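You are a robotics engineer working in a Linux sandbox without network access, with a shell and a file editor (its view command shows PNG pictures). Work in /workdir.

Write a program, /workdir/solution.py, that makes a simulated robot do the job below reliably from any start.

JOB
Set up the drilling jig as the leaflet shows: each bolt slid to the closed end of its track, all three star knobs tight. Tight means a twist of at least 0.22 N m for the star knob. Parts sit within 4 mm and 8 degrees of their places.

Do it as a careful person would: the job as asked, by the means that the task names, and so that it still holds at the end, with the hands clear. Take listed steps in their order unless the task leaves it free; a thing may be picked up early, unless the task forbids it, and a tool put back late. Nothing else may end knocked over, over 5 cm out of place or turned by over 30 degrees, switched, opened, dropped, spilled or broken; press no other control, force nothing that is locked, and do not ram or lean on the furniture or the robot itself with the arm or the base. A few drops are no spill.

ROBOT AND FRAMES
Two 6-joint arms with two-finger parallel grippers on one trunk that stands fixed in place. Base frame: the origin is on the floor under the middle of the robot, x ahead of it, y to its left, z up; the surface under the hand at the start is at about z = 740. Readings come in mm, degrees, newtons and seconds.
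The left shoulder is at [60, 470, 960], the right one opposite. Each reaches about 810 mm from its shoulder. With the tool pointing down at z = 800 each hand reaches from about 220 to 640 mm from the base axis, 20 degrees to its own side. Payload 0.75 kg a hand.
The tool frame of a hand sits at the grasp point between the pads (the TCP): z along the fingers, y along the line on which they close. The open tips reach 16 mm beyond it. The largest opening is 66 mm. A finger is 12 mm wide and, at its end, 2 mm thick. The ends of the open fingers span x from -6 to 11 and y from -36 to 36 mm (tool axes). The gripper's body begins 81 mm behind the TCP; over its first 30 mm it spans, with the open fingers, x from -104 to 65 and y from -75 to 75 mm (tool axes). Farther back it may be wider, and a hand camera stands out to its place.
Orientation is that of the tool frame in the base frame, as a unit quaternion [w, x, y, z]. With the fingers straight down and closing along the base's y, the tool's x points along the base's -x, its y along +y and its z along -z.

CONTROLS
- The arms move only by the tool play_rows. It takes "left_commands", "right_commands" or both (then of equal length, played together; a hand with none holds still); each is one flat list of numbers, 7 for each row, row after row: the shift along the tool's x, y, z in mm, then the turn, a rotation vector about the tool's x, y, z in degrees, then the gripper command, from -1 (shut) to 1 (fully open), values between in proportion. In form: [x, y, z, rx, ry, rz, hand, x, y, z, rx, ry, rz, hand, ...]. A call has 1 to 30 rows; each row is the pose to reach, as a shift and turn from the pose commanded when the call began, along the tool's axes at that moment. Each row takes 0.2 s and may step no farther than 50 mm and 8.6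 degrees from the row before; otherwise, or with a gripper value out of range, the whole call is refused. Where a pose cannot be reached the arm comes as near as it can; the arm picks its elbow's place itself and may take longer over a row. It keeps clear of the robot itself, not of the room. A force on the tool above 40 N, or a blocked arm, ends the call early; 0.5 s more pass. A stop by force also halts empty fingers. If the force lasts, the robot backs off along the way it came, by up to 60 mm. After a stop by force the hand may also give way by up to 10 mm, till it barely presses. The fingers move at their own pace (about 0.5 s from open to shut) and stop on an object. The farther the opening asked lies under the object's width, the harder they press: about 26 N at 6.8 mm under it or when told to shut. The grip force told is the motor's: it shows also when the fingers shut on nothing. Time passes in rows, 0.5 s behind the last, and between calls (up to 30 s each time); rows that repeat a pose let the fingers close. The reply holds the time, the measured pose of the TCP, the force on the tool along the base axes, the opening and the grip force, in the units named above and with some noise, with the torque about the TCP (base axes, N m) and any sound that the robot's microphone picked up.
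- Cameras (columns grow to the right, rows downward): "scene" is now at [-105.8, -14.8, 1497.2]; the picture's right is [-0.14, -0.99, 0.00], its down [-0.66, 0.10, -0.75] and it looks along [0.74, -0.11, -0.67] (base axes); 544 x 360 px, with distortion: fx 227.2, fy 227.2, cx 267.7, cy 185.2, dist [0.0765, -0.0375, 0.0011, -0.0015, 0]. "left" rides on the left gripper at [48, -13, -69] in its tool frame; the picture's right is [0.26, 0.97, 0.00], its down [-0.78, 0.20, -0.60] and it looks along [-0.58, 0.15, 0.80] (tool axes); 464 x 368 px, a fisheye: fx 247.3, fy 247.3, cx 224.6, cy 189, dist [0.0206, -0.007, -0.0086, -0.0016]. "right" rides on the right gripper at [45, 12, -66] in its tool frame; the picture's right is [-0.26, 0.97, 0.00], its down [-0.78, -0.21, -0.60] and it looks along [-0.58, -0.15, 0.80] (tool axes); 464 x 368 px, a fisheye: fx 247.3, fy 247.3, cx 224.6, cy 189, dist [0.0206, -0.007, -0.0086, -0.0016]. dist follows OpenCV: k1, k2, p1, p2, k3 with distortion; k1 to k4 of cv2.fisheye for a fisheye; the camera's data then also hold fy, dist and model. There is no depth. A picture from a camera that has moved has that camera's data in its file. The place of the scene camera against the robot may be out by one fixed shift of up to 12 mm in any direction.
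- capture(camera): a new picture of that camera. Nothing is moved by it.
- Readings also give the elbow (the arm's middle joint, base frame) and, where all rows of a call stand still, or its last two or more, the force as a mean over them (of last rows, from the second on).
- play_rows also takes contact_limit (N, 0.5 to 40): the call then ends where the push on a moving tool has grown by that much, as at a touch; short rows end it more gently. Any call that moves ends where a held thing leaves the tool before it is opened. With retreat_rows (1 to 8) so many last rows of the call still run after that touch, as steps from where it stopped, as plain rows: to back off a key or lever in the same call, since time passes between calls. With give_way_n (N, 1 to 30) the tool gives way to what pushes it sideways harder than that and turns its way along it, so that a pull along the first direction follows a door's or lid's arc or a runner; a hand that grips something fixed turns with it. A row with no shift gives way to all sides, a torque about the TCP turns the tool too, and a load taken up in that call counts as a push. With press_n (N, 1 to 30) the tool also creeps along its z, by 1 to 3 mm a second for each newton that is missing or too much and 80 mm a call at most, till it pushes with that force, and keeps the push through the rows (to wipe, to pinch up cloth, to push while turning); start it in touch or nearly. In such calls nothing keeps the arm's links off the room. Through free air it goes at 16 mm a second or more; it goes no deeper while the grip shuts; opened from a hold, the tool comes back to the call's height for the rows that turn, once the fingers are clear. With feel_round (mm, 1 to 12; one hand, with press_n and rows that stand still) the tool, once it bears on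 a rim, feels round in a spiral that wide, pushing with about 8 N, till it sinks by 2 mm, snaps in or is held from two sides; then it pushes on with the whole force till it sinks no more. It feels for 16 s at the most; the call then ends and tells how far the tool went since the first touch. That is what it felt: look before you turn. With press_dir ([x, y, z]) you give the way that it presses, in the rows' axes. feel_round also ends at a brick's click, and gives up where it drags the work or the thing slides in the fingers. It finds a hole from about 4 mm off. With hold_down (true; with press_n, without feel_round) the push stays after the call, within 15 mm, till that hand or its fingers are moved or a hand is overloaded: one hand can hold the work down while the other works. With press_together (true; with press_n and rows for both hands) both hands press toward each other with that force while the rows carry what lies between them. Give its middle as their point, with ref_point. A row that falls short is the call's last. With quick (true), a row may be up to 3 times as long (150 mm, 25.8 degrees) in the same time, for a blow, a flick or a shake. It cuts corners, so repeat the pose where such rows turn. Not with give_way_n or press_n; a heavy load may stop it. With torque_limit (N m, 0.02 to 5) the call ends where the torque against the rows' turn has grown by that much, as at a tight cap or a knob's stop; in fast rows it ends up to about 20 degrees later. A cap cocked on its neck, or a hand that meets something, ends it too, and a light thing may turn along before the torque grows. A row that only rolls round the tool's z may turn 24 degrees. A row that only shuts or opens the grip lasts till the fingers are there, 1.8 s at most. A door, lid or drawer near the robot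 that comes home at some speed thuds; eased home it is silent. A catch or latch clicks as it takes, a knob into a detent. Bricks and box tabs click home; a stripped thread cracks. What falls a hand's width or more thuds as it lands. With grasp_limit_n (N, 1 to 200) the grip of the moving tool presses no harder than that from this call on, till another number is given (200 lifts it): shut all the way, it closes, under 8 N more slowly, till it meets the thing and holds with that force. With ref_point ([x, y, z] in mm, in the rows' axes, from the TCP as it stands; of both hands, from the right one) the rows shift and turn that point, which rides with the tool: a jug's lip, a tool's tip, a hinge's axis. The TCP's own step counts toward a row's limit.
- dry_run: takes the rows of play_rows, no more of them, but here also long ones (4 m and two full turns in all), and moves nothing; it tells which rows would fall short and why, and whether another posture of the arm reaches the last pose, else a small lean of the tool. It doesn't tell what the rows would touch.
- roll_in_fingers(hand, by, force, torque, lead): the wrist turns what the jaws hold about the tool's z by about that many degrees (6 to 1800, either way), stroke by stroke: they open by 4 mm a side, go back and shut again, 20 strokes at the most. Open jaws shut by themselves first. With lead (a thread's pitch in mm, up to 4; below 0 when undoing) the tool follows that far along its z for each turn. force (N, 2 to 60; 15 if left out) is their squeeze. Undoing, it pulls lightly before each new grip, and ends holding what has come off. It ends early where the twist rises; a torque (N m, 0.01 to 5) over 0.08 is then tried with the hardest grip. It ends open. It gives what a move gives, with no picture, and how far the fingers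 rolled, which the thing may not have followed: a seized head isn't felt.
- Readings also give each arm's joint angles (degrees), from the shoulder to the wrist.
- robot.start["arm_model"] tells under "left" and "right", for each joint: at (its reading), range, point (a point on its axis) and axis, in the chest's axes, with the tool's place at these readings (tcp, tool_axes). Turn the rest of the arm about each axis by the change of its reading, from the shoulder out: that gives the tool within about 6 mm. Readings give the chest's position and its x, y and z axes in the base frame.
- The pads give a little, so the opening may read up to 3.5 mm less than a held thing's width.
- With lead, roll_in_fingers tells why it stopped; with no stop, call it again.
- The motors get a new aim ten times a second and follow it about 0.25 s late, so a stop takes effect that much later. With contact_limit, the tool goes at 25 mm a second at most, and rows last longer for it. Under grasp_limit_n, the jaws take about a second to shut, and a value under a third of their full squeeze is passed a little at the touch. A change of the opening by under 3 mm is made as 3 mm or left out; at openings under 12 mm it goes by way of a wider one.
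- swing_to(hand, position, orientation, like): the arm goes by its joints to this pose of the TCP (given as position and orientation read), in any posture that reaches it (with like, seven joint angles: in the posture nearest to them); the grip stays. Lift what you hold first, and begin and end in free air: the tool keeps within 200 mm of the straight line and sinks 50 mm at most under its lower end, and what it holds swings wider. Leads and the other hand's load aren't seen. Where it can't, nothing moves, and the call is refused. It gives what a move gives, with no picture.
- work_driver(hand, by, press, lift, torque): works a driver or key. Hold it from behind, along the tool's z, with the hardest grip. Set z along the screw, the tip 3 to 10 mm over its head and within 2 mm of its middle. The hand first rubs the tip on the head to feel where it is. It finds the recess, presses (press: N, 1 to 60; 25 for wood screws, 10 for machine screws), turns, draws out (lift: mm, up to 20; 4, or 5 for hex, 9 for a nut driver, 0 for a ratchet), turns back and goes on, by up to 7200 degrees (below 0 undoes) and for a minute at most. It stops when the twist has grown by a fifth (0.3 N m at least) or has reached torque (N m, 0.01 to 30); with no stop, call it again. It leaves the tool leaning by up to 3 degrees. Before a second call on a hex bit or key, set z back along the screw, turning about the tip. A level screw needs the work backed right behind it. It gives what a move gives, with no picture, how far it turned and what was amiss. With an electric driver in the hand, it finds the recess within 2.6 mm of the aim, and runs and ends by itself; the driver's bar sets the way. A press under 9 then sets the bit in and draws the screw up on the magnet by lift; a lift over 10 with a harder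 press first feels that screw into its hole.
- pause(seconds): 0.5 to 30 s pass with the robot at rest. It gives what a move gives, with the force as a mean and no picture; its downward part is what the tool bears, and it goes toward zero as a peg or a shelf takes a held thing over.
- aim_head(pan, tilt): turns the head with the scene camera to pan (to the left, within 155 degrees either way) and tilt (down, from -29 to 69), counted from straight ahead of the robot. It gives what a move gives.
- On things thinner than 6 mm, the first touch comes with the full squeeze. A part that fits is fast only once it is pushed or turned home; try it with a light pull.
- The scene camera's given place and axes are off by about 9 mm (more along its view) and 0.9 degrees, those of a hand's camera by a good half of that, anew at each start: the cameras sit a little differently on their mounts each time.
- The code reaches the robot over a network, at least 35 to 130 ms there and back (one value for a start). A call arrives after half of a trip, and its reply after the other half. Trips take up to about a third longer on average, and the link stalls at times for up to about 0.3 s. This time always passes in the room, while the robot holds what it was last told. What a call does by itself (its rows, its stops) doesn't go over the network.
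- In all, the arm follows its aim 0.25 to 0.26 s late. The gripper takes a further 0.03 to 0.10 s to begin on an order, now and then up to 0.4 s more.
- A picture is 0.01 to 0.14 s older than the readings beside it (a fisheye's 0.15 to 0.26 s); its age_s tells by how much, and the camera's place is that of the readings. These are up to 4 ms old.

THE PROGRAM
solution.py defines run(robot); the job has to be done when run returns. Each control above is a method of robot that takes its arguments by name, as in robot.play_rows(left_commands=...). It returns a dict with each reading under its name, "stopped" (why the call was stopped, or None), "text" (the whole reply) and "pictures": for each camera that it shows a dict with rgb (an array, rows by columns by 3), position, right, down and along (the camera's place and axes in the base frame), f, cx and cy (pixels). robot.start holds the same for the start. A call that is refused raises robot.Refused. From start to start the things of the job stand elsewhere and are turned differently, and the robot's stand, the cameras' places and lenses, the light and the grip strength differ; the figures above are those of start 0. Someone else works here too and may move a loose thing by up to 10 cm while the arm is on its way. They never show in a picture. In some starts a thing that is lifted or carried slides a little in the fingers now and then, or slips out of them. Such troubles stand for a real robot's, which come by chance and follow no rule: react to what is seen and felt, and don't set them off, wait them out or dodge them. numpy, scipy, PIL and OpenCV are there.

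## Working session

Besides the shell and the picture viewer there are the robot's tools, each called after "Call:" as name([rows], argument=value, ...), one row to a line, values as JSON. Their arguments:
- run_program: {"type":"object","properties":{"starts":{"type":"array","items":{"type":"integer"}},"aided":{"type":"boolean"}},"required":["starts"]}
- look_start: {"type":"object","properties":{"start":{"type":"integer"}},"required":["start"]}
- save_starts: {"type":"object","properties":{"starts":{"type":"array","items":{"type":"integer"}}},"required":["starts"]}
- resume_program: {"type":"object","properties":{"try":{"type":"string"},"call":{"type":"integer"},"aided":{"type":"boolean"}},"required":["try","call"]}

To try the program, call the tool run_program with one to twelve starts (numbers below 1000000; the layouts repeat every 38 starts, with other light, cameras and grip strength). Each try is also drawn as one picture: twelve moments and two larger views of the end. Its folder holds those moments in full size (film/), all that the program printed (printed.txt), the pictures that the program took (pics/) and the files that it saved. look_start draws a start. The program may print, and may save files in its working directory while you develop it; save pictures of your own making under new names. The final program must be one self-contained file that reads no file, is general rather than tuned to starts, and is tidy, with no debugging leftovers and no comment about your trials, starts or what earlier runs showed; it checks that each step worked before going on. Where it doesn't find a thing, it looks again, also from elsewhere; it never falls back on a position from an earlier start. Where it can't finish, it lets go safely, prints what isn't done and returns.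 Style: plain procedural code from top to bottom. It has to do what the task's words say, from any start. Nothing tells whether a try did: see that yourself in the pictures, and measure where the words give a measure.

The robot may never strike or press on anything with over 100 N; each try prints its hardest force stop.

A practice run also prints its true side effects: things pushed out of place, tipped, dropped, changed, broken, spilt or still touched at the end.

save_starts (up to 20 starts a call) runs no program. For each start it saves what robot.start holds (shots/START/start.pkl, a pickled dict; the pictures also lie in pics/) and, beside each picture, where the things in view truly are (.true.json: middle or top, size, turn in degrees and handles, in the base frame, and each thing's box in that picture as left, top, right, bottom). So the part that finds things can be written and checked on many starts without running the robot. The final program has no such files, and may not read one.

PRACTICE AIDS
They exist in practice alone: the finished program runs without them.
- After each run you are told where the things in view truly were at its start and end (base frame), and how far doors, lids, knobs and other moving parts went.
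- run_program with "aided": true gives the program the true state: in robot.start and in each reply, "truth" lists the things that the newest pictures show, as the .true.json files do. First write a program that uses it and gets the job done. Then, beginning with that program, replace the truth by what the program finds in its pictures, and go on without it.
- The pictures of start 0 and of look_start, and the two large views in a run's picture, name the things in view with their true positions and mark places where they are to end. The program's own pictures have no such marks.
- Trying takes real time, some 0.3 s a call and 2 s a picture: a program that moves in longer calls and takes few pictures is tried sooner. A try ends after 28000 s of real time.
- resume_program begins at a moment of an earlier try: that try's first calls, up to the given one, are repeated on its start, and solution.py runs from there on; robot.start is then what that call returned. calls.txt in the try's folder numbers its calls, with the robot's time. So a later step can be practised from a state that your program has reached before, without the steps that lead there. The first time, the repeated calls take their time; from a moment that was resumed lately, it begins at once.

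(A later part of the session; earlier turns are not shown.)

```bash
cd /workdir && cat src/c_vision.py src/f_survey.py
```

```text
# ---------------------------------------------------------------- pictures and fitting

CHANNELS = np.array([[1 / 3, 1 / 3, 1 / 3], [0.5, 0.5, -1], [1, -1, 0]], np.float32)


def given_place(picture):
    """The camera's pose as the robot reports it."""
    pose = shift(*picture['position'])
    u, _, v = np.linalg.svd(np.array([picture['right'], picture['down'], picture['along']]).T)
    pose[:3, :3] = u @ v
    return pose


def project(view, points):
    """Pixels of points given in the camera's frame."""
    x, y, z = np.moveaxis(points, -1, 0)
    k = [float(c) for c in view['dist']]
    if view['model'] == 'fisheye':
        r = np.sqrt(x * x + y * y) + 1e-6
        angle = np.minimum(np.arctan2(r, z), 1.35)
        a2 = angle * angle
        scale = angle * (1 + a2 * (k[0] + a2 * (k[1] + a2 * (k[2] + a2 * k[3])))) / r
        u, v = x * scale, y * scale
    else:
        a, b = x / z, y / z
        r2 = np.minimum(a * a + b * b, 3)
        scale = 1 + r2 * (k[0] + r2 * (k[1] + r2 * k[4]))
        u = a * scale + 2 * k[2] * a * b + k[3] * (r2 + 2 * a * a)
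        v = b * scale + k[2] * (r2 + 2 * b * b) + 2 * k[3] * a * b
    return np.stack([view['f'] * u + view['cx'], view['fy'] * v + view['cy']], -1)


def pixels(view, points):
    return project(view, apply(inv(view['eye']), points))


def sample(image, uv):
    return cv2.remap(image, np.ascontiguousarray(uv, np.float32), None, cv2.INTER_LINEAR)


def develop(picture, eye):
    """A view: the picture with its camera's pose, its brightness, yellow and red, their slopes, and where glare hides edges."""
    view = {key: picture[key] for key in ('rgb', 'f', 'fy', 'cx', 'cy', 'dist', 'model')}
    image = cv2.GaussianBlur(picture['rgb'].astype(np.float32), (0, 0), 0.7)
    level = 8 * (cv2.GaussianBlur(image, (0, 0), 3) + 25)
    view['slopes'] = [cv2.Sobel(image, cv2.CV_32F, a, 1 - a) / level @ CHANNELS.T for a in (1, 0)]
    view['tone'] = np.log(image + 25) @ CHANNELS.T
    view['legible'] = np.where(cv2.erode(picture['rgb'][..., 1], np.ones((3, 3), np.uint8)) > 246, 0.2, 1).astype(np.float32)
    view['eye'] = eye
    view['free'] = np.zeros(image.shape[:2], np.float32)
    view['free'][2:-2, 2:-2] = 1
    if view['model'] == 'fisheye':
        v, u = np.indices(image.shape[:2])
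        view['free'][np.hypot(u - view['cx'], v - view['cy']) > 248] = 0
    return view


def mask_fingers(view, mount, width):
    outline = np.array([[-45, 12, -100], [-26, 6, -50], [-2, -0.6, 16.8], [10.5, -0.6, 16.8], [17, 14, -15],
                        [24, 45, -42], [40, 130, -70], [-45, 130, -100]], float)
    dense = np.concatenate([np.linspace(a, b, 12) for a, b in zip(outline, np.roll(outline, -1, 0))])
    for s in (-1, 1):
        uv = project(view, apply(inv(mount), (dense + [0, width / 2, 0]) * [1, s, 1]))
        cv2.fillPoly(view['free'], [np.round(uv).astype(np.int32)], 0)


def blocked(points, rays, length, solids):
    """Whether the rays from the points run through one of the solids within that length."""
    hit = np.zeros(len(points), bool)
    for planes in solids:
        rate = rays @ planes[:, :3].T
        reach = -(points @ planes[:, :3].T + planes[:, 3] + 0.25) / np.where(np.abs(rate) < 1e-9, 1e-9, rate)
        enter = np.where(rate <= -1e-9, reach, 0).max(1)
        hit |= np.maximum(enter, 0) < np.minimum(np.where(rate > -1e-9, reach, 1e9).min(1), length)
    return hit


def showing(view, model, pose, screens=()):
    """The edge points of a shape that a camera can see: place, direction across, tint and length."""
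    eye = spot(inv(pose) @ view['eye'])
    facing = np.einsum('mfk,mk->mf', model['faces'], eye - model['at'])
    crease = (facing > 0).all(1)
    sharp = (model['faces'][:, 0] * model['faces'][:, 1]).sum(1) < 0.5
    keep = np.nonzero(~(facing < 0).all(1) & (~crease | sharp))[0]
    at, crease, plain = model['at'][keep], crease[keep], ~model['faces'][keep].any((1, 2))
    far = norm(eye - at, axis=1)
    rays = (eye - at) / far[:, None]
    crease |= ~plain & blocked(at, -rays, 1e3, model['solids'])
    across = np.cross(model['along'][keep], rays)
    length = norm(across, axis=1) * view['f'] / far
    across = unit(across) * np.where((across * model['inward'][keep]).sum(1) < 0, -1, 1)[:, None]
    weight = np.minimum(length / 4, 1.5) * np.where(crease, model['creases'], 1)
    seen = (weight > 0) & ~blocked(at, rays, far, model['solids'] + [planes @ pose for planes in screens])
    return at[seen], across[seen], (model['tint'][keep] * ~crease[:, None])[seen], weight[seen]


def trace(view, uv, normals, tints, reach):
    """For each point, how far along its normal the likeliest edge lies, and how clear that edge is."""
    steps = span(np.ceil(2 * reach) / 2 + 0.5, 0.5)
    probes = uv[:, None] + steps[:, None] * normals[:, None]
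    du, dv = (sample(slope, probes) for slope in view['slopes'])
    nu, nv = normals[:, 0, None, None], normals[:, 1, None, None]
    over, along, signed = du * nu + dv * nv, dv * nu - du * nv, tints.any(1)[:, None]
    rise = np.where(signed, (over * tints[:, None]).sum(2), norm(over, axis=2))
    skew = np.where(signed, np.abs((along * tints[:, None]).sum(2)), norm(along, axis=2))
    strength = np.maximum(rise - 1.2 * skew, 0) * (sample(view['free'], probes) > 0.5)
    peak = (rise[:, 1:-1] >= rise[:, :-2]) & (rise[:, 1:-1] > rise[:, 2:])
    merit = peak * (strength / (strength + 0.06))[:, 1:-1] * np.exp(-(steps[1:-1] / reach) ** 2)
    row, k = np.arange(len(uv)), merit.argmax(1) + 1
    a, b, c = rise[row, k - 1], rise[row, k], rise[row, k + 1]
    offset = steps[k] + 0.5 * np.clip(0.5 * (a - c) / np.minimum(a - 2 * b + c, -1e-9), -0.5, 0.5)
    found = (strength[row, k] * (merit.max(1) > 0)) ** 2
    return offset, found / (found + 0.025 ** 2)


def refine(views, model, pose, spread, reaches=(8, 5, 3, 2, 2), expected=None, screens=()):
    """Fit a shape to the edges in some views.

    The pose is believed to lie within spread (mm and degrees along its own axes) of the expected one.
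    The result holds the pose, the fit's information and the share of the edges that was found, on the
    whole, in the worst parts of the outline, and of the edges across its x and y.
    """
    expected = pose if expected is None else expected
    prior = np.diag(1 / np.square(spread)) if np.ndim(spread) == 1 else spread
    for reach in reaches:
        rows = [np.zeros((0, 10))]
        for view in views:
            at, across, tints, weight = showing(view, model, pose, screens)
            camera = inv(view['eye']) @ pose
            uv = project(view, apply(camera, at))
            free = sample(view['free'], uv[None])[0] > 0.9 if len(at) else []
            if not np.any(free):
                continue
            at, across, tints, uv = at[free], across[free], tints[free], uv[free]
            weight = weight[free] * sample(view['legible'], uv[None])[0]
            rates = np.stack([project(view, apply(camera, at + 0.05 * e)) - uv for e in np.eye(3)], 1) / 0.05
            sight = unit(at - spot(inv(camera)))
            tangent = unit(np.einsum('mk,mku->mu', np.cross(across, sight), rates))
            normals = tangent[:, ::-1] * [1, -1]
            pull = np.einsum('mku,mu->mk', rates, normals)
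            sign = np.sign((pull * across).sum(1))[:, None]
            offset, clear = trace(view, uv, normals * sign, tints, reach)
            bearing = np.arctan2(*(uv - uv.mean(0)).T)
            rows.append(np.c_[pull * sign, np.radians(np.cross(at, pull * sign)), offset, clear, weight, bearing])
        rows = np.concatenate(rows)
        slope, (offset, clear, weight, bearing) = rows[:, :6], rows[:, 6:].T
        step, home = np.zeros(6), gap(pose, expected)
        for scale in np.geomspace(reach / 2, max(0.35, reach / 8), 6):
            trust = weight * clear / (1 + ((slope @ step - offset) / scale) ** 2) / max(scale, 0.5) ** 2 / 8
            information = slope.T @ (slope * trust[:, None])
            step = np.linalg.solve(information + prior, slope.T @ (trust * offset) + prior @ home)
        pose = pose @ nudge(step)
    found, order = weight * clear * np.exp(-(slope @ step - offset) ** 2), np.argsort(bearing)
    sector = (7.999 * np.cumsum(weight[order]) / (weight.sum() + 1e-9)).astype(int)
    shares = np.sort(np.bincount(sector, found[order], 8)) * 8 / (weight.sum() + 2)
    return {'pose': pose, 'match': shares.mean(), 'all round': shares[:3].mean(), 'information': information,
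            'across': found @ slope[:, :2] ** 2 / (weight @ slope[:, :2] ** 2 + 4)}


def belief(pose, point, spread, frame=np.eye(4)):
    """How firmly a pose is believed, from the spread of one of its points and of its attitude along a frame's axes."""
    axes, lever = frame[:3, :3].T @ pose[:3, :3], np.radians(np.cross(np.eye(3), point)).T
    rates = np.block([[axes, axes @ lever], [np.zeros((3, 3)), axes]]) / np.array(spread, float)[:, None]
    return rates.T @ rates


def sweep(views, model, poses, shifts, width, count, screens=()):
    """Score each pose at each shift by the contrast across its edges; return the best few that differ."""
    scores = np.zeros((len(poses), len(shifts)))
    for score, pose in zip(scores, poses):
        seen = np.zeros(len(shifts))
        total = 0.0
        for view in views:
            at, across, tints, weight = showing(view, model, pose, screens)
            if not len(at):
                continue
            chosen = np.searchsorted(np.cumsum(weight), (np.arange(48) + 0.5) / 48 * weight.sum())
            at, across, tints = at[chosen], across[chosen], tints[chosen].astype(np.float32)
            camera = inv(view['eye'])
            probes = apply(camera @ pose, np.r_[at + width * across, at - width * across]).astype(np.float32)
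            uv = project(view, probes + (shifts @ camera[:3, :3].T).astype(np.float32)[:, None])
            tone, free = sample(view['tone'], uv), sample(view['free'], uv)
            step, free = tone[:, :48] - tone[:, 48:], free[:, :48] * free[:, 48:]
            rise = np.where(tints.any(1), np.einsum('smk,mk->sm', step, tints),
                            np.sqrt(np.einsum('smk,smk->sm', step, step)) - 0.04)
            score += (free * rise / (np.abs(rise) + 0.12)).sum(1)
            seen += free.sum(1)
            total += 48
        score /= np.maximum(seen, 0.5 * total + 1)
    best, origins = [], np.array([pose[:3, 3] for pose in poses])[:, None] + shifts
    turns = np.array([pose[:3, :3].ravel() for pose in poses])
    for _ in range(count):
        p, s = np.unravel_index(scores.argmax(), scores.shape)
        best.append((scores[p, s], shift(*shifts[s]) @ poses[p]))
        alike = norm(turns - turns[p], axis=1) < 0.6
        scores[alike[:, None] & (norm(origins - origins[p, s], axis=2) < 3 * width)] = -1
    return best


def merit(fit):
    """How good a fit is; one that has slid along its long edges counts less."""
    return 0.75 * fit['match'] + 0.25 * fit['across'].min()


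def search(views, model, poses, shifts, width, spread, count=4, reaches=(10, 6, 4, 3, 2, 2), screens=()):
    """The best fit of a shape that starts from one of many coarse guesses."""
    return max((refine(views, model, pose, spread, reaches, screens=screens)
                for _, pose in sweep(views, model, poses, shifts, width, count, screens)), key=merit)


# ---------------------------------------------------------------- what lies where

CELL, MAP_ORIGIN, MAP_SIZE = 2.0, np.array([100.0, -760.0]), (420, 760)
COUNTS = {'insert': 1, 'bolt': 3, 'fence': 1, 'knob': 3, 'stop': 1}
GRAIN = {'insert': 4.0, 'bolt': 2.0, 'fence': 4.0, 'knob': 3.0, 'stop': 3.5}
CONVINCING = {'insert': 0.36, 'bolt': 0.2, 'fence': 0.36, 'knob': 0.32, 'stop': 0.4}


def cells(points):
    return np.clip(np.round((points[..., :2] - MAP_ORIGIN) / CELL), 0, np.subtract(MAP_SIZE, 1)).astype(np.int32)


def height_at(heights, points):
    index = cells(np.asarray(points))
    return heights[index[..., 0], index[..., 1]]


def footprint(points):
    layer = np.zeros(MAP_SIZE, np.uint8)
    return cv2.fillConvexPoly(layer, cv2.convexHull(np.ascontiguousarray(cells(points)[:, ::-1])), 1) > 0


def widen(heights, radius):
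    return cv2.dilate(heights, cv2.getStructuringElement(cv2.MORPH_ELLIPSE, (2 * int(radius / CELL) + 1,) * 2))


def height_map(cell, parts, with_base=True):
    """The height of the table, the fixtures, the base and some parts, seen from above."""
    heights = np.full(MAP_SIZE, TABLE, np.float32)
    if with_base:
        sunk = [(box(x - 6, x + 6, -100, TRACK_END, 0, 0), 0.5) for x in (-TRACK_X, TRACK_X)]
        sunk += [(box(-x, x, -y, y, 0, 0) + [*POCKET, 0], POCKET_DEPTH) for x, y in ((48, 19), (27, 27))]
        for outline, depth in [(BASE['bodies'][0], 0)] + sunk:
            heights[footprint(apply(cell['base'], outline))] = TABLE + BASE_TOP - depth
    things = [(FIXTURES[name], pose) for name, pose in cell['fixtures'].items()]
    for model, pose in things + [(KINDS[part['kind']], part['pose']) for part in parts]:
        for body in model['bodies']:
            points = apply(pose, body)
            heights = np.maximum(heights, footprint(points) * np.float32(points[:, 2].max()))
    return heights


def others(cell, part=None):
    """The parts that lie about or are fitted, except one."""
    return [other for other in cell['parts'] if other is not part and other['state'] != 'held']


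def fitted(cell, kind):
    return next((part for part in cell['parts'] if part['kind'] == kind and part['state'] == 'fitted'), None)


def on_base(cell, part):
    x, y, z = spot(inv(cell['base']), *centre(part))
    return abs(x) < 150 and abs(y) < 100 and z > BASE_TOP


def screens_of(cell, but=None):
    """The solids of all parts but one, in the room's frame."""
    return [planes @ inv(part['pose']) for part in cell['parts'] if part is not but
            for planes in KINDS[part['kind']]['solids']]


def clearness(view, points, margin=10):
    """How well a view shows some points: 0 where they are hidden or outside it."""
    free = cv2.erode(view['free'], np.ones((2 * margin + 1,) * 2, np.uint8), borderValue=0)
    uv = np.clip(pixels(view, points), -1, 1000)
    return sample(free, uv[:, None])[:, 0] * (200 / norm(points - spot(view['eye']), axis=1)) ** 4


def corner_strength(view):
    du, dv = view['slopes']
    weight = cv2.erode(view['free'], np.ones((5, 5), np.uint8)) / ((du * du + dv * dv).sum(2) + 0.04 ** 2)
    a, b, c = (cv2.GaussianBlur(x.sum(2) * weight, (0, 0), 6) for x in (du * du, du * dv, dv * dv))
    return (a + c) / 2 - np.hypot((a - c) / 2, b)


def redness(view):
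    return cv2.GaussianBlur(np.maximum(view['tone'][..., 2] - 0.55, 0) * view['free'], (0, 0), 10)


def leads(cell, views, cue, count):
    """The places over the table where a cue is strongest."""
    points = lattice(np.arange(cell['edge'] + 25, 800, 5), span(580, 5), [TABLE + 20])
    points = points[height_at(height_map(cell, []), points) < TABLE + 60]
    weights = np.array([clearness(view, points) for view in views])
    values = np.array([sample(cue(view), pixels(view, points)[:, None])[:, 0] for view in views])
    strength = (weights * values).sum(0) / (weights.sum(0) + 0.15)
    found = []
    while len(found) < count and strength.max() > 0.02:
        found.append(points[strength.argmax()])
        strength[norm(points - found[-1], axis=1) < 28] = 0
    return found


def weigh(views, kind, pose, screens=()):
    """Fit a part from a rough pose; its match is taken view by view, as views never quite agree."""
    model, grain = KINDS[kind], GRAIN[kind] * (1.6 if len(views) == 1 else 1)
    prior = belief(pose, model['middle'], [8, 8, 3, 8, 8, 15])
    pose = refine(views, model, pose, prior, (3 * grain, 2 * grain, grain + 1, 3), screens=screens)['pose']
    prior = belief(pose, model['middle'], [2] * 6)
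    fits = [refine([view], model, pose, prior, (4, 3, 2), screens=screens) for view in views]
    return {'kind': kind, 'pose': pose, 'state': 'loose', 'match': np.mean([(fit['match'], fit['all round']) for fit in fits])}


def recognise(cell, views, kind, point, radius, but=None):
    """The best fit of a part of one kind that lies, in any way, within a radius of a point."""
    shown = [clearness(view, np.array([point]), 12)[0] + 1e-9 for view in views]
    views = [views[k] for k in np.argsort(shown)[::-1][:2] if shown[k] > 0.2 * max(shown)]
    ground = height_map(cell, [part for part in others(cell, but) if part['kind'] in ('fence', 'insert')])
    shifts = lattice(span(radius, GRAIN[kind]), span(radius, GRAIN[kind]), [0])
    shifts = shifts[norm(shifts, axis=1) <= radius * 1.15]
    shifts[:, 2] = height_at(ground, shifts + point) - height_at(ground, point)
    poses = shift(*point[:2], height_at(ground, point)) @ resting(kind, 5 if kind == 'fence' else 15)[0]
    guesses = sweep(views, KINDS[kind], poses, shifts, 0.75 * GRAIN[kind], 4)
    parts = [weigh(views, kind, pose) for _, pose in guesses]
    for part in parts:
        part['match'] *= any(clearness(view, centre(part)[None], 8)[0] > 0.05 for view in views)
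    return max(parts, key=lambda part: part['match'])


def missing(cell, kind):
    return COUNTS[kind] - sum(part['kind'] == kind for part in cell['parts'])


def taken(cell, point, margin):
    """Whether a point lies at a small part that is known already, or where a closer look showed nothing."""
    places = [centre(part) for part in others(cell) if part['kind'] != 'fence'] + cell['false leads']
    return any(norm((place - point)[:2]) < margin for place in places)


def explain(cell, views):
    """Fit the large things to some views; return copies of the views without those things' edges."""
    spread, reaches = [12, 12, 3, 1, 1, 4], (20, 14, 9, 6, 4, 3)
    for name, pose in cell['fixtures'].items():
        fit = refine(views, FIXTURES[name], pose, spread, reaches, screens=screens_of(cell))
        if fit['all round'] > 0.1:
            cell['fixtures'][name] = flat(*fit['pose'][:2, 3], heading(fit['pose']))
    things = [(FIXTURES[name], pose) for name, pose in cell['fixtures'].items()] + [(BASE, cell['base'])]
    for part in others(cell):
        if part['kind'] == 'fence':
            if part['state'] == 'loose':
                part['pose'] = refine(views, KINDS['fence'], part['pose'], spread, reaches)['pose']
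            things.append((KINDS['fence'], part['pose']))
    edges = [apply(pose, np.r_[model['at'], np.array(convex(model['bodies'][0], ANY, 4))[:, :3]]) for model, pose in things]
    sheet = apply(cell['fixtures']['leaflet'], FIXTURES['leaflet']['at'])
    plain = []
    for view in views:
        unknown = np.ones(view['free'].shape, np.uint8)
        for u, v in pixels(view, np.concatenate(edges)).round().astype(int):
            cv2.circle(unknown, (u, v), 4, 0, -1)
        cv2.fillPoly(unknown, [pixels(view, sheet).round().astype(np.int32)], 0)
        plain.append(dict(view, slopes=[slope * unknown[..., None] for slope in view['slopes']]))
    return plain


def gather(cell, views):
    """Add the missing small parts that some views show to the list of parts."""
    plain = explain(cell, views)
    tiles = lattice(np.arange(cell['edge'] + 60, 720, 70), span(560, 70), [TABLE])
    shown = np.max([clearness(view, tiles) for view in views], 0)
    tiles = [tiles[k] for k in np.argsort(tiles[:, 1]) if shown[k] > 0.2]
    corners = leads(cell, plain, corner_strength, 12)
    for kind, places, radius in (('fence', tiles, 44), ('stop', leads(cell, views, redness, 2), 21), ('knob', corners, 18),
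                                 ('bolt', corners, 22), ('insert', tiles, 44)):
        found = []
        for point in places:
            if sum(part['match'] > CONVINCING[kind] + 0.15 for part in found) >= missing(cell, kind):
                break
            if places is tiles or not taken(cell, point, 26):
                part = recognise(cell, plain if places is tiles else views, kind, point, radius)
                rivals = [other['match'] for other in found if norm(centre(other) - centre(part)) < 20]
                if part['match'] > max(rivals + [CONVINCING[kind]]) and not taken(cell, centre(part), 18):
                    found = [other for other in found if norm(centre(other) - centre(part)) >= 20] + [part]
        cell['parts'] += sorted(found, key=lambda part: -part['match'])[:missing(cell, kind)]


def table_edge(view):
    """How far ahead the table begins."""
    model = shape(line([0, -450, 0], [0, 450, 0], [1, 0, 0], BRIGHT, 80))
    steps = sweep([view], model, [flat(300, 0, yaw) for yaw in span(6, 1)], lattice(span(120, 3), [0], [0]), 5, 6)
    return max(pose[0, 3] for score, pose in steps if score >= 0.65 * steps[0][0])


def find_large_things(cell, view):
    """Find the boards, the leaflet, the fence and the table's edge in the scene camera's view."""
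    for name, middle in (('knob board', (500, 300)), ('fence board', (500, -300)), ('leaflet', (820, 0))):
        cell['fixtures'][name] = in_scene(view, FIXTURES[name], (*middle, TABLE), range(-130, -49, 5))['pose']
    cell['edge'] = table_edge(view)
    fit = in_scene(view, KINDS['fence'], (490, -250, TABLE + BOARD_TOP), range(0, 360, 6))
    if missing(cell, 'fence') and fit['match'] > CONVINCING['fence']:
        cell['parts'].append({'kind': 'fence', 'pose': fit['pose'], 'state': 'loose', 'match': fit['match']})
```

```bash
cd /workdir && sed -n 60,182p src/b_models.py; cat t50.py; diff src_037/j_fitting.py src/j_fitting.py; cat x8.py
```

```text
        for opposite, other in enumerate(neighbours):
            faces = hull.equations[[k, other], :3]
            if other > k and faces[0] @ faces[1] < 0.9999:
                a, b = points[np.delete(corners, opposite)]
                rows += line(a, b, -faces.sum(0), tint, int(np.ceil(norm(b - a) / spacing)), faces)
    return rows


def shape(rows, bodies=(), creases=0.0, frame=np.eye(4)):
    rows = np.array(rows).reshape(-1, 6, 3)
    turned, bodies = rows @ frame[:3, :3].T, [apply(frame, body) for body in bodies]
    return {'at': turned[:, 0] + frame[:3, 3], 'along': turned[:, 1], 'inward': unit(turned[:, 2]),
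            'tint': rows[:, 3], 'faces': turned[:, 4:], 'creases': creases, 'bodies': bodies,
            'solids': [np.unique(ConvexHull(body).equations.round(5) + 0.0, axis=0) for body in bodies]}


def joined(first, second):
    return {key: np.r_[value, second[key]] if isinstance(value, np.ndarray) else value + second[key] for key, value in first.items()}


BASE_TOP, TRACK_X, TRACK_END, TRACK_DEPTH = 26.0, 100.0, 78.0, 8.0
POCKET, POCKET_HALF, POCKET_DEPTH = (19.7, -42.3), 25.4, 10.3
FENCE_TOP, FLANGE_TOP, FENCE_TRACK, FENCE_END, FENCE_HOLE = 32.0, 18.0, -25.2, -50.0, 20.6
BOLT_LENGTH, KNOB_HEIGHT, STOP_PLATE, INSERT_THICK, BOARD_TOP = 40.0, 37.0, 18.0, 10.3, 9.0
BOLT_Y, THIRD_BOLT_X = TRACK_END - 10.5, FENCE_END + 10.5
SEATS = {'fence': shift(0, BOLT_Y - FENCE_HOLE, BASE_TOP)}
SEATS['stop'] = SEATS['fence'] @ shift(THIRD_BOLT_X, FENCE_TRACK, FENCE_TOP)


def base_shape():
    """The plywood base: x along its length, y toward the closed ends of the tracks."""
    (px, py), half, notch, gate, top = POCKET, POCKET_HALF, 44.8, 13.9, BASE_TOP
    rows = line([-150, 100, top], [150, 100, top], [0, -1, 0], BRIGHT, 75)
    for a, b in ((-150, -112), (-88, 88), (112, 150)):
        rows += line([a, -100, top], [b, -100, top], [0, 1, 0], BRIGHT, (b - a) // 4)
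    for s in (-1, 1):
        rows += line([s * 150, -100, top], [s * 150, 100, top], [-s, 0, 0], BRIGHT, 50)
        rows += line([s * TRACK_X - 4.3, TRACK_END, top], [s * TRACK_X + 4.3, TRACK_END, top], [0, 1, 0], BRIGHT, 4)
        rows += line([px - half, py + s * half, top], [px + half, py + s * half, top], [0, s, 0], BRIGHT, 16)
        rows += line([px + s * notch, py - gate, top], [px + s * notch, py + gate, top], [s, 0, 0], BRIGHT, 10)
        for k in (-1, 1):
            x = k * TRACK_X
            rows += line([x + s * 9.5, -98, top], [x + s * 9.5, TRACK_END, top], [s, 0, 0], YELLOW, 45)
            rows += line([x + s * 4.3, -90, top], [x + s * 4.3, TRACK_END, top], [s, 0, 0], ANY, 30)
            corner = [px + s * half, py + k * gate, top]
            rows += line(corner, [px + s * half, py + k * half, top], [s, 0, 0], BRIGHT, 4)
            rows += line(corner, [px + s * notch, py + k * gate, top], [0, k, 0], BRIGHT, 6)
    return shape(rows, [box(-150, 150, -100, 100, 0, top)])


def fence_shape(frame=np.eye(4)):
    """The fence: x toward the open end of its track, y toward the flange."""
    front, wall, back, top, low = -40.5, -10.0, 40.5, FENCE_TOP, FLANGE_TOP
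    rows = line([-150, front, top], [150, front, top], [0, 1, 0], BRIGHT, 75)
    rows += line([-150, wall, top], [150, wall, top], [0, -1, 0], BRIGHT, 75)
    rows += line([-150, wall, low], [150, wall, low], [0, 1, 0], BRIGHT, 75)
    rows += line([-150, back, low], [150, back, low], [0, -1, 0], BRIGHT, 75)
    rows += line([-150, front, top], [-150, wall, top], [1, 0, 0], BRIGHT, 10)
    rows += line([FENCE_END, FENCE_TRACK - 4.3, top], [FENCE_END, FENCE_TRACK + 4.3, top], [-1, 0, 0], BRIGHT, 4)
    for s in (-1, 1):
        rows += line([s * 150, wall, low], [s * 150, back, low], [-s, 0, 0], BRIGHT, 15)
        rows += line([150, FENCE_TRACK + s * 9.5, top], [150, FENCE_TRACK + s * 15.2, top], [-1, 0, 0], BRIGHT, 3)
        rows += line([FENCE_END, FENCE_TRACK + s * 9.5, top], [148, FENCE_TRACK + s * 9.5, top], [0, s, 0], WOOD, 50)
        rows += line([FENCE_END, FENCE_TRACK + s * 4.3, top], [140, FENCE_TRACK + s * 4.3, top], [0, s, 0], ANY, 30)
        rows += ring(circle(4.7, 16, s * TRACK_X, FENCE_HOLE), low, DARK)
    return shape(rows, [box(-150, 150, wall - 1, back, 0, low), box(-150, 150, front, wall, 0, top)], frame=frame)


def bolt_shape():
    """A bolt that stands on its head, which is longest along y."""
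    head = np.r_[box(-6, 6, -7, 7, 0, 4.6), box(-3.5, 3.5, -11, 11, 0.6, 3.6)]
    shank = np.r_[stack(circle(4, 16), 3.6, BOLT_LENGTH - 1.2), stack(circle(2.8, 16), BOLT_LENGTH)]
    return shape(convex(head, ANY, 1.5) + convex(shank, ANY, 1.5), [head, shank], 0.3)


def knob_shape():
    """A star knob on its hub, with a lobe along x."""
    star = circle(1, 60) * (17.15 + 2.7 * np.cos(np.arange(60) * np.pi / 5))[:, None]
    hub, neck = circle(9.8, 20), 22.2
    rows = prism(star, neck, KNOB_HEIGHT, DARK, 2.5) + prism(hub, 0, neck, DARK, 2.5, (-1,))
    rows += ring(circle(7.3), KNOB_HEIGHT, BRIGHT)
    lobes = [star[np.r_[k - 3:k + 4, k - 33:k - 26]] for k in (0, 10, 20)]
    bodies = [stack(outline, neck, KNOB_HEIGHT) for outline in lobes + [star[5::10]]]
    return shape(rows, [stack(hub, 0, neck + 1)] + bodies, 0.15)


def stop_shape():
    """The stop, from the middle of its hole's lower end; its leg hangs down on the -y side."""
    profile = np.array([[16, 0], [16, STOP_PLATE], [-29.3, STOP_PLATE], [-29.3, -30], [-15.4, -30], [-15.4, 0]])
    frame = turn('z', 90) @ turn('x', 90)
    rows = prism(profile, -18, 18, RED, 2.5)
    for z in (0, STOP_PLATE):
        rows += [np.r_[np.reshape(row[:9], (3, 3)).dot(frame[:3, :3]).ravel(), row[9:]] for row in ring(circle(4.6, 16), z, DARK)]
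    return shape(rows, [box(-29.3, 16, 0, STOP_PLATE, -18, 18), box(-29.3, -15.4, -30, STOP_PLATE, -18, 18)], 0.3, frame)


def insert_shape():
    body = box(-25, 25, -25, 25, 0, INSERT_THICK)
    return shape(convex(body, ANY, 2.5), [body], 0.6)


def board_shape(half_x, half_y, *blocks):
    body = box(-half_x, half_x, -half_y, half_y, 0, BOARD_TOP)
    return shape(convex(body, SLATE, 5), [body, *blocks])


def leaflet_shape():
    sheet = np.array([[-210, -96, 2], [210, -96, 2], [210, 38, 265], [-210, 38, 265]])
    rows = [row for a, b in zip(sheet, np.roll(sheet, -1, 0)) for row in line(a, b, sheet.mean(0) - (a + b) / 2, PAPER, 60)]
    return dict(shape(rows), bodies=[box(-220, 220, z / 2 - 125, 100, 0, z) for z in range(30, 300, 40)])


def finger_shape(width, frame):
    """The outline of the two fingers near their tips, in the given frame."""
    rows = []
    for s in (-1, 1):
        y = s * width / 2
        rows += line([-1, y + s * 0.13, 14.7], [-24.6, y + s * 6.65, -50.7], [1, 0, 0], DARK, 30)
        rows += line([0.5, y, 16], [8.5, y, 16], [0, 0, -1], DARK, 8)
        rows += line([9.7, y + s * 1.57, 15], [15.8, y + s * 15.2, -15.7], [-1, 0, -1], DARK, 20)
    return shape(rows, frame=frame)


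from off import *
import lib
lib.overlay=lambda *a:None
for run in sys.argv[2:]:
    cks={int(f.split('ck_')[1][:-4]):f for f in glob.glob(f'runs/{run}/ck_*.pkl')}; out=[]
    F={n:T for n,k,T in records(f'runs/{run}/fits.pkl') if k=='fence'}
    for v in views(run):
        if v['side']=='scene' or v['width']<64 or v['n'] not in F: continue
        n=v['n']; c=[k for k in cks if k>=n]
        if not c: continue
        _,cell=pickle.load(open(cks[min(c)],'rb')); steps=steps_of_leaflet(); s=steps[3]; s['part']=fitted(cell,'fence')
        if not s['part']: continue
        s.update(play=20,spread=[0.8,4,float(sys.argv[1]),float(sys.argv[1])/2,float(sys.argv[1])/2,2])
        move_base(cell,F[n]@inv(SEATS['fence'])); cell['parts']=[p for p in cell['parts'] if p['state']!='held']
        t0=time.time()
        try: fit,ly=see_laid(cell,ready(v),s)
        except Trouble: continue
        d=-(apply(ly,s['leads'])-s['leads'])[:,1]
        B=[t for t in v['truth'] if t['name']=='jig base'][0]; Bp=flat(*B['centre'][:2],B['yaw'])
        tb=sorted([tuple(spot(inv(Bp),*t['centre'])[:2]) for t in v['truth'] if t['name']=='track bolt' and abs(abs(spot(inv(Bp),*t['centre'])[0])-100)<5 and abs(spot(inv(Bp),*t['centre'])[1]-60)<15])
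        print(run,n,v['side'][0],d,'x %.1f z %.1f m %.2f'%(ly[0,3],ly[2,3],fit['match']),'true',np.array([67.5-b[1] for b in tb]),'%.1fs'%(time.time()-t0))
15c15,16
<         fit = refine([view], KINDS['fence'], jig['fence'] @ SEATS['fence'], spread, reaches, screens=screens_of(cell, fence))
---
>         expected = jig['fence'] @ inv(cell['base']) @ fence['pose']
>         fit = refine([view], KINDS['fence'], expected, spread, reaches, screens=screens_of(cell, fence))
117,125c118,137
< def check_seat(cell, step):
<     """See that a part lies flat on its seat."""
<     view = look_at(cell, centre(step['part']), 190)[1]
<     seat = see_jig(cell, view)[step['on']] @ step['seat']
<     fit = see_fitted(cell, view, step['part'], [seat], np.zeros((1, 3)), [3, 3, 3, 3, 3, 3])
<     off = gap(seat, fit['pose'])
<     say(' seat', off, fit['match'])
<     if fit['match'] < 0.25 or abs(off[2]) > 3.5 or norm(off[3:5]) > 5 or norm(off[:2]) > 9:
<         give_up_on(cell, step, fit, 'does not lie on its seat')
---
> def base_under_fence(cell, view):
>     """The pose of the base from its own edges alone."""
>     guess, shifts = see_base(cell, view), lattice(span(9, 1.5), span(9, 1.5), [0])
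>     poses = [guess @ turn('z', yaw) for yaw in span(4, 0.8)]
>     return search([view], BASE, poses, shifts, 1.2, [4, 4, 0.8, 0.3, 0.3, 2], 4, (6, 4, 3, 2, 2), screens_of(cell))['pose']
> 
> 
> def see_laid(cell, view, step):
>     """Find the insert, the fence or the stop, wherever along the tracks it lies; return the fit and its pose on the seat."""
>     part = step['part']
>     for reach in (step['play'], 3)[:1 + (step['kind'] == 'fence')]:
>         seat = (base_under_fence(cell, view) if step['kind'] == 'fence' else see_jig(cell, view)[step['on']]) @ step['seat']
>         guess = seat if reach == step['play'] else seat @ inv(cell['base'] @ step['seat']) @ part['pose']
>         poses = [guess @ turn('z', yaw) for yaw in span(min(reach / 4, 5), 0.75)]
>         shifts = np.outer(np.arange(1.5, -reach, -1.5), seat[:3, :3] @ step['toward'])
>         fit = see_fitted(cell, view, part, poses, shifts, step['spread'])
>         lying = inv(seat) @ fit['pose']
>         if fit['match'] > 0.3:
>             part['pose'] = cell['base'] @ step['seat'] @ flat(*lying[:2, 3], heading(lying), 0)
>     return fit, lying
def rel_truth(cell):
    b=true_of('jig base',spot(cell['base']))
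    if not b: return
    for flip in (0,180):
        B=flat(*b['centre'][:2],b['yaw']+flip)
        if abs(wrap(heading(B)-heading(cell['base'])))<90: break
    say('   true',*['%s %s %d %d;'%(t['name'].split()[1],np.round(p).astype(int),round(wrap(t['yaw']-heading(B))),t['tilt']) for t in DEV['truth'] for p in [spot(inv(B),*t['centre'])] if t['name'] in NAMES.values() and abs(p[0])<170 and abs(p[1])<130])
def _d0(cell,step): checkpoint(cell,'%d'%DEV['n']); say('STEP',step['name'])
spy('do_step',lambda r,m,cell,step: rel_truth(cell),_d0)
def _f(r,m,cell,step): checkpoint(cell,'%d'%DEV['n'])
spy('fetch',_f)
def _su(r,m,cell,arm,step):
    tb=true_of('track bolt',spot(tool(arm))); tB=true_of('jig base',spot(cell['base']))
    if tb and tB: say(' yerr',wrap(tb['yaw']-tB['yaw']-heading(inv(cell['base'])@tool(arm)@inv(arm['grip'])),90),'tilt',tb['tilt'],'at',spot(inv(arm['grip']),z=15),'lean',180-tilt(tool(arm)),'elbow',arm['q'][2],'head',heading(inv(cell['base'])@tool(arm)))
spy('stand_up',_su)
_print=print
def print(*a,**k):
    _print(*a,**k)
    if not k: say('PRINT',*a)
_work=work
def work(cell,steps):
    cell['steps']=steps
    try: _work(cell,steps)
    except Exception: say('CRASH',traceback.format_exc())
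    say('cpu',time.process_time()-DEV['t0'])
_run=run
def run(robot): _run(Logged(robot))
```

```bash
cd /workdir && cat ed.py build.py && cat >> src/j_fitting.py <<'EOF'
def check_seat(cell, step):
    pass
EOF
python build.py x8.py && time python t50.py 0.4 037_start17 037_start23 037_start26 035_start12 2>&1 | awk 'NR%2==0' | head -90
```

```text
import re
def sub(path, old, new, count=1):
    s=open(path).read()
    assert s.count(old)>=1, (path, old)
    open(path,'w').write(s.replace(old,new,count))
def between_(path, start, end, new):
    s=open(path).read(); a=s.index(start); b=s.index(end,a)
    open(path,'w').write(s[:a]+new+s[b:])
import sys,glob
s=''.join(open(f).read() for f in sorted(glob.glob('/workdir/src/[a-z]_*.py')))
open('/workdir/lib.py','w').write(s)
if len(sys.argv)>1:
    if sys.argv[1]!='final': s+=''.join(open(f).read()+'\n' for f in ['/workdir/devtail.py']+sys.argv[1:])
    open('/workdir/solution.py','w').write(s); compile(s,'solution.py','exec')
037_start17 386 l [11.8 -1.4] x -0.4 z 0.0 m 0.74 true [11.7 -1.5] 2.9s
037_start17 868 l [12.4 -1.4] x 0.6 z -0.1 m 0.50 true [12.3 -1.8] 3.9s
037_start17 937 l [12.8 -1. ] x 0.1 z 0.1 m 0.59 true [12.3 -1.8] 3.6s
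037_start17 1067 l [12.8 -1.4] x 0.5 z 0.0 m 0.59 true [12.3 -1.8] 3.3s
037_start17 1194 l [13. -1.] x 0.2 z 0.1 m 0.59 true [12.3 -1.8] 3.1s
037_start17 1317 l [12.6 -1.5] x 0.6 z 0.0 m 0.59 true [12.3 -1.8] 3.3s
037_start17 1439 l [12.9 -1. ] x 0.1 z 0.0 m 0.59 true [12.3 -1.8] 3.7s
037_start17 1566 l [12.9 -0.9] x 0.1 z 0.0 m 0.58 true [12.3 -1.8] 3.7s
037_start23 715 r [ 6.3 -1.6] x 0.4 z -0.1 m 0.78 true [ 3.5 -0.5] 2.2s
037_start26 285 r [-1.3 -1.4] x 0.4 z -0.0 m 0.70 true [-1.7 -0.4] 1.5s
037_start26 752 l [ 0.2 -0.1] x 0.6 z 0.0 m 0.55 true [-1.3  0.3] 1.4s
037_start26 764 l [ 0.4 -0.3] x 0.4 z 0.0 m 0.56 true [-1.3  0.3] 1.4s
037_start26 776 l [ 0.1 -0.1] x 0.6 z 0.0 m 0.55 true [-1.3  0.3] 1.3s
037_start26 797 l [ 0.2 -0.1] x 0.6 z 0.0 m 0.56 true [-1.3  0.3] 1.4s
037_start26 802 r [ 0.1 -0. ] x 0.6 z 0.1 m 0.59 true [-1.3  0.3] 1.2s
037_start26 854 r [ 0.3 -0.4] x 0.6 z -0.1 m 0.54 true [-1.3  0.3] 1.2s
037_start26 954 r [ 0.3 -0.4] x 0.6 z -0.1 m 0.55 true [-1.3  0.3] 1.1s
037_start26 1054 r [ 0.2 -0.4] x 0.6 z -0.1 m 0.55 true [-1.3  0.3] 1.2s
037_start26 1154 r [ 0.2 -0.4] x 0.6 z -0.1 m 0.54 true [-1.3  0.3] 1.1s
037_start26 1254 r [ 0.2 -0.4] x 0.6 z -0.1 m 0.55 true [-1.3  0.3] 1.1s
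035_start12 378 r [-1.6 -1.6] x 1.2 z 0.1 m 0.69 true [-0.  -1.5] 1.3s
035_start12 631 r [-0.  -1.1] x 0.5 z -0.0 m 0.63 true [1.3] 1.2s
035_start12 646 r [ 0.1 -1. ] x 0.4 z -0.0 m 0.65 true [1.3] 1.3s
035_start12 663 r [ 0.1 -1.1] x 0.4 z -0.0 m 0.65 true [1.3] 1.4s
035_start12 679 r [ 0.1 -1.2] x 0.4 z -0.0 m 0.62 true [1.3] 1.4s
035_start12 696 r [ 0.2 -1.1] x 0.3 z 0.0 m 0.65 true [1.3] 1.5s
035_start12 711 r [ 0.1 -1.2] x 0.4 z -0.0 m 0.66 true [1.3] 1.5s
real	1m47.497s
user	1m46.671s
sys	0m0.588s
```

```bash
cd /workdir && cat t48.py | head -30; python t48.py 037 | head -40; for r in runs/037_start*; do grep -A12 -m1 'STEP the third knob' $r/notes.txt >/dev/null; awk '/STEP the third knob/{f=1} f&&/pressing/{exit} f&&/   stop /{printf "%s ", $NF}' $r/notes.txt; echo $r; done; cat t25.py
```

```text
from off import *
# every drag: start, target, result (by vision), tool path
import re
for run in sorted(sum([glob.glob('runs/%s*'%r) for r in sys.argv[1:]],[])):
    L={n:(name,k,r) for n,name,k,r in records(run+'/log.pkl')}; N=open(run+'/notes.txt').read().split('\n')
    edge=pickle.load(open(sorted(glob.glob(run+'/ck_*.pkl'))[0],'rb'))[1]['edge']
    for i,l in enumerate(N):
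        if '] drag ' in l:
            v=[float(x) for x in re.findall(r'-?[\d.]+',l)]; n=int(v[0]); a=np.array([v[2],v[3],v[5]]); b=np.array([v[6],v[7],v[9]])
            e=next(m for m in N[i+1:] if 'dragged' in m or 'PRINT' in m or '] drag ' in m)
            if '] drag ' in e: continue
            n2=int(e[1:].split()[0]); res='TROUBLE'
            if 'dragged' in e: w=[float(x) for x in re.findall(r'-?[\d.]+',e)]; res=np.array([w[2],w[3],w[5]])-b; res[2]=wrap(res[2]); res=np.round(res).astype(int)
            info=''
            for m in range(n+1,n2+1):
                name,k,r=L[m]
                for s in SIDES:
                    if s+'_commands' in k and k[s+'_commands'][-1]==-1:
                        P=read_pose(r,s)
                        if len(k[s+'_commands'])==7: p0=spot(inv(flat(*a))@P); z0=P[2,3]; info='%s at %d,%d lean %d w %.0f'%(s[0],p0[0],p0[1],180-tilt(P),r[s+'_width'])
                        else: info+=' ->w %.0f dz %.0f'%(r[s+'_width'],P[2,3]-z0)
            d=b-a; d[2]=wrap(d[2])
            print(run[7:].replace('start',''),n,'from %d,%d,%d'%(a[0]-edge,a[1],a[2]),'by',np.round(d).astype(int),'miss',res,info)
7_16 52 from 218,26,-54 by [-118  -20  -30] miss [18 12  3] l at 16,-84 lean 28 w 32 ->w 32 dz 0 ->w 32 dz 1
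7_16 68 from 118,18,-81 by [-18 -20 -10] miss [12 18  7] l at 20,-83 lean 0 w 32 ->w 34 dz -0
7_16 173 from 112,17,-84 by [-27 -20   0] miss [ 4 -2 -1] r at 134,-78 lean 2 w 46 ->w 46 dz 0
7_17 50 from 186,48,-177 by [-56  40  10] miss [7 0 1] l at 23,-88 lean 1 w 32 ->w 32 dz -0
7_17 303 from 136,87,-166 by [-22 -20 -60] miss [39 36 24] l at 130,-23 lean 9 w 45 ->w 52 dz 1 ->w 52 dz 2
7_17 316 from 153,102,157 by [-39 -40 -20] miss [41 35 19] l at 135,-44 lean 10 w 45 ->w 50 dz -0
7_17 330 from 156,97,156 by [-41 -20 -20] miss [32 24 18] l at 136,-39 lean 1 w 45 ->w 50 dz -0
7_17 345 from 147,101,154 by [-47 -20 -20] miss [32 23 16] l at 136,-38 lean 2 w 45 ->w 48 dz 1
7_17 358 from 132,104,150 by [-17 -40 -20] miss [25 15  8] l at 134,-81 lean 1 w 45 ->w 47 dz -0
7_17 371 from 139,79,138 by [-25 -20   0] miss [21 18  7] l at 136,-53 lean 1 w 45 ->w 45 dz -0
7_17 394 from 135,78,145 by [-21   0 -10] miss [7 5 4] l at 138,-21 lean 9 w 45 ->w 46 dz 1
7_17 407 from 122,82,139 by [ -7 -20   0] miss [ 8 16  0] l at 137,-76 lean 0 w 45 ->w 45 dz 0
7_18 50 from 189,52,34 by [-104  -20   40] miss [5 7 0] l at 131,7 lean 18 w 46 ->w 46 dz 1 ->w 46 dz 1
7_19 53 from 216,9,98 by [-116    0  -10] miss [23 -5 -6] r at -138,-73 lean 27 w 45 ->w 46 dz 1
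7_19 194 from 122,3,81 by [-38  40   0] miss [6 1 1] l at 123,53 lean 11 w 45 ->w 45 dz 1
7_20 54 from 227,38,4 by [-143  -20   10] miss [ 8 -2 -2] r at -127,-8 lean 12 w 46 ->w 46 dz -1 ->w 46 dz -1
7_20 70 from 93,16,12 by [-8  0  0] miss [ 7 -1 -1] r at 23,-79 lean 2 w 32 ->w 32 dz 0
7_20 196 from 92,16,11 by [-22   0   0] miss [14  3  2] l at 130,51 lean 6 w 46 ->w 46 dz 0
7_20 569 from 75,27,8 by [12 50  0] miss [ 1 -8 -1] r at -120,-83 lean 11 w 46 ->w 46 dz 1
7_21 55 from 213,3,4 by [-129  -20   20] miss [ 9 -5 -1] r at -133,-4 lean 17 w 45 ->w 45 dz 0 ->w 45 dz 0
7_21 182 from 93,-21,22 by [ -9 100  50] miss [-4  1 -2] l at 130,42 lean 8 w 45 ->w 46 dz 7 ->w 46 dz 3
7_22 54 from 213,57,-167 by [-38  20  50] miss [-9  2 -4] l at -130,-81 lean 10 w 46 ->w 46 dz 0 ->w 46 dz 0
7_23 53 from 179,-42,-175 by [-64 -40 -10] miss [4 2 0] r at 121,39 lean 10 w 45 ->w 45 dz 0
7_23 98 from 118,-79,175 by [-49  20  40] miss [ -4 -12  -6] r at 127,-67 lean 11 w 45 ->w 46 dz -2 ->w 46 dz -2
7_23 186 from 67,-71,-150 by [ 32  20 -50] miss TROUBLE r at 120,-82 lean 19 w 45 ->w 47 dz 7 ->w 0 dz 12
7_23 200 from 99,-39,168 by [-29   0 -60] miss TROUBLE l at 121,37 lean 8 w 45 ->w 55 dz 2 ->w 57 dz 3
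7_23 219 from 41,-31,139 by [ 28 -20 -40] miss [12 11  4] l at 79,-86 lean 9 w 46
7_23 469 from 48,-49,98 by [67  0  0] miss [-41  -4  -7] l at 131,-32 lean 1 w 46 ->w 47 dz 1
7_24 52 from 202,24,-109 by [-88  20   0] miss [11  8  0] l at 14,-85 lean 1 w 32 ->w 32 dz -0
7_24 474 from 150,81,-99 by [-36 -60   0] miss [0 5 1] r at 127,-52 lean 1 w 46 ->w 46 dz 1
7_25 67 from 213,-42,159 by [-113  -20  -60] miss [-2 -1  1] r at -119,25 lean 30 w 45 ->w 46 dz 2 ->w 46 dz 3
7_26 50 from 170,-47,-93 by [-55 -20  20] miss [ 5 -4 -2] r at 21,-87 lean 3 w 32 ->w 32 dz 0
7_26 643 from 127,-67,-74 by [-28 -20   0] miss [ 8  2 -1] r at 128,-79 lean 3 w 45 ->w 45 dz 0
7_27 52 from 211,72,-74 by [-96   0 -40] miss [10 10  4] l at 19,-83 lean 8 w 32 ->w 33 dz 0 ->w 33 dz 1
7_27 408 from 118,91,-111 by [ -3 -20   0] miss [ 8 12  2] l at -124,-31 lean 2 w 45 ->w 45 dz -0
7_27 419 from 123,83,-108 by [ -8 -20   0] miss [-2  5  1] r at 118,-37 lean 1 w 45 ->w 45 dz 1
0.69 0.69 0.7 runs/037_start16
runs/037_start17
0.64 0.64 0.63 runs/037_start18
0.53 0.56 0.58 0.66 0.65 runs/037_start19
0.7 0.64 0.71 runs/037_start20
0.65 0.57 0.53 runs/037_start21
0.66 0.59 0.59 runs/037_start22
0.1 0.52 0.63 0.49 0.75 runs/037_start23
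0.67 0.64 0.72 runs/037_start24
0.68 0.71 0.68 0.65 0.59 runs/037_start25
0.29 0.21 0.1 runs/037_start26
0.6 0.65 0.7 runs/037_start27
from off import *
for r in sorted(glob.glob('tmp/cell*.pkl'))[int(sys.argv[1])::2]:
    cell=pickle.load(open(r,'rb')); steps=steps_of_leaflet(); t0=time.time(); o=''
    print(r[-6:-4],'edge',cell['edge'],spot(cell['base'])[:2],'%.0f'%heading(cell['base']))
    for i,s in enumerate(steps):
        for attempt in range(3):
            if i and work_cost(cell,[s],cell['base'])<3: break
            B,c,st=better_place(cell,steps[i:])
            if st<c+1+attempt: break
            move_base(cell,B); o+=' >[%d %d %d]'%(*spot(B)[:2],heading(B))
        B=cell['base']; seq=''
        m=min((plan(cell,s,p) for p in cell['parts'] if p['kind']==s['kind'] and p['state']=='loose'),key=lambda m:m['cost']); p=m['part']; c=m['cost']
        for k in range(5):
            seq+=m['arm']['side'][0]
            if m['stage'] is None: break
            p['pose']=m['stage']; m=plan(cell,s,p)
        K=KINDS[s['kind']]; g=K['grips'][m['grip']]; T=B@s['way']@K['twins'][:,None]@g
        e=joints_for(m['arm'],T)[...,2].min(1).max()
        p['pose']=B@s['seat']; p['state']='fitted'; o+=' %s:%s %.0f/%.0f'%(s['kind'][:2],seq,180-tilt(g),e)
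    print('   ',o,'%.0fs'%(time.time()-t0),flush=True)
```

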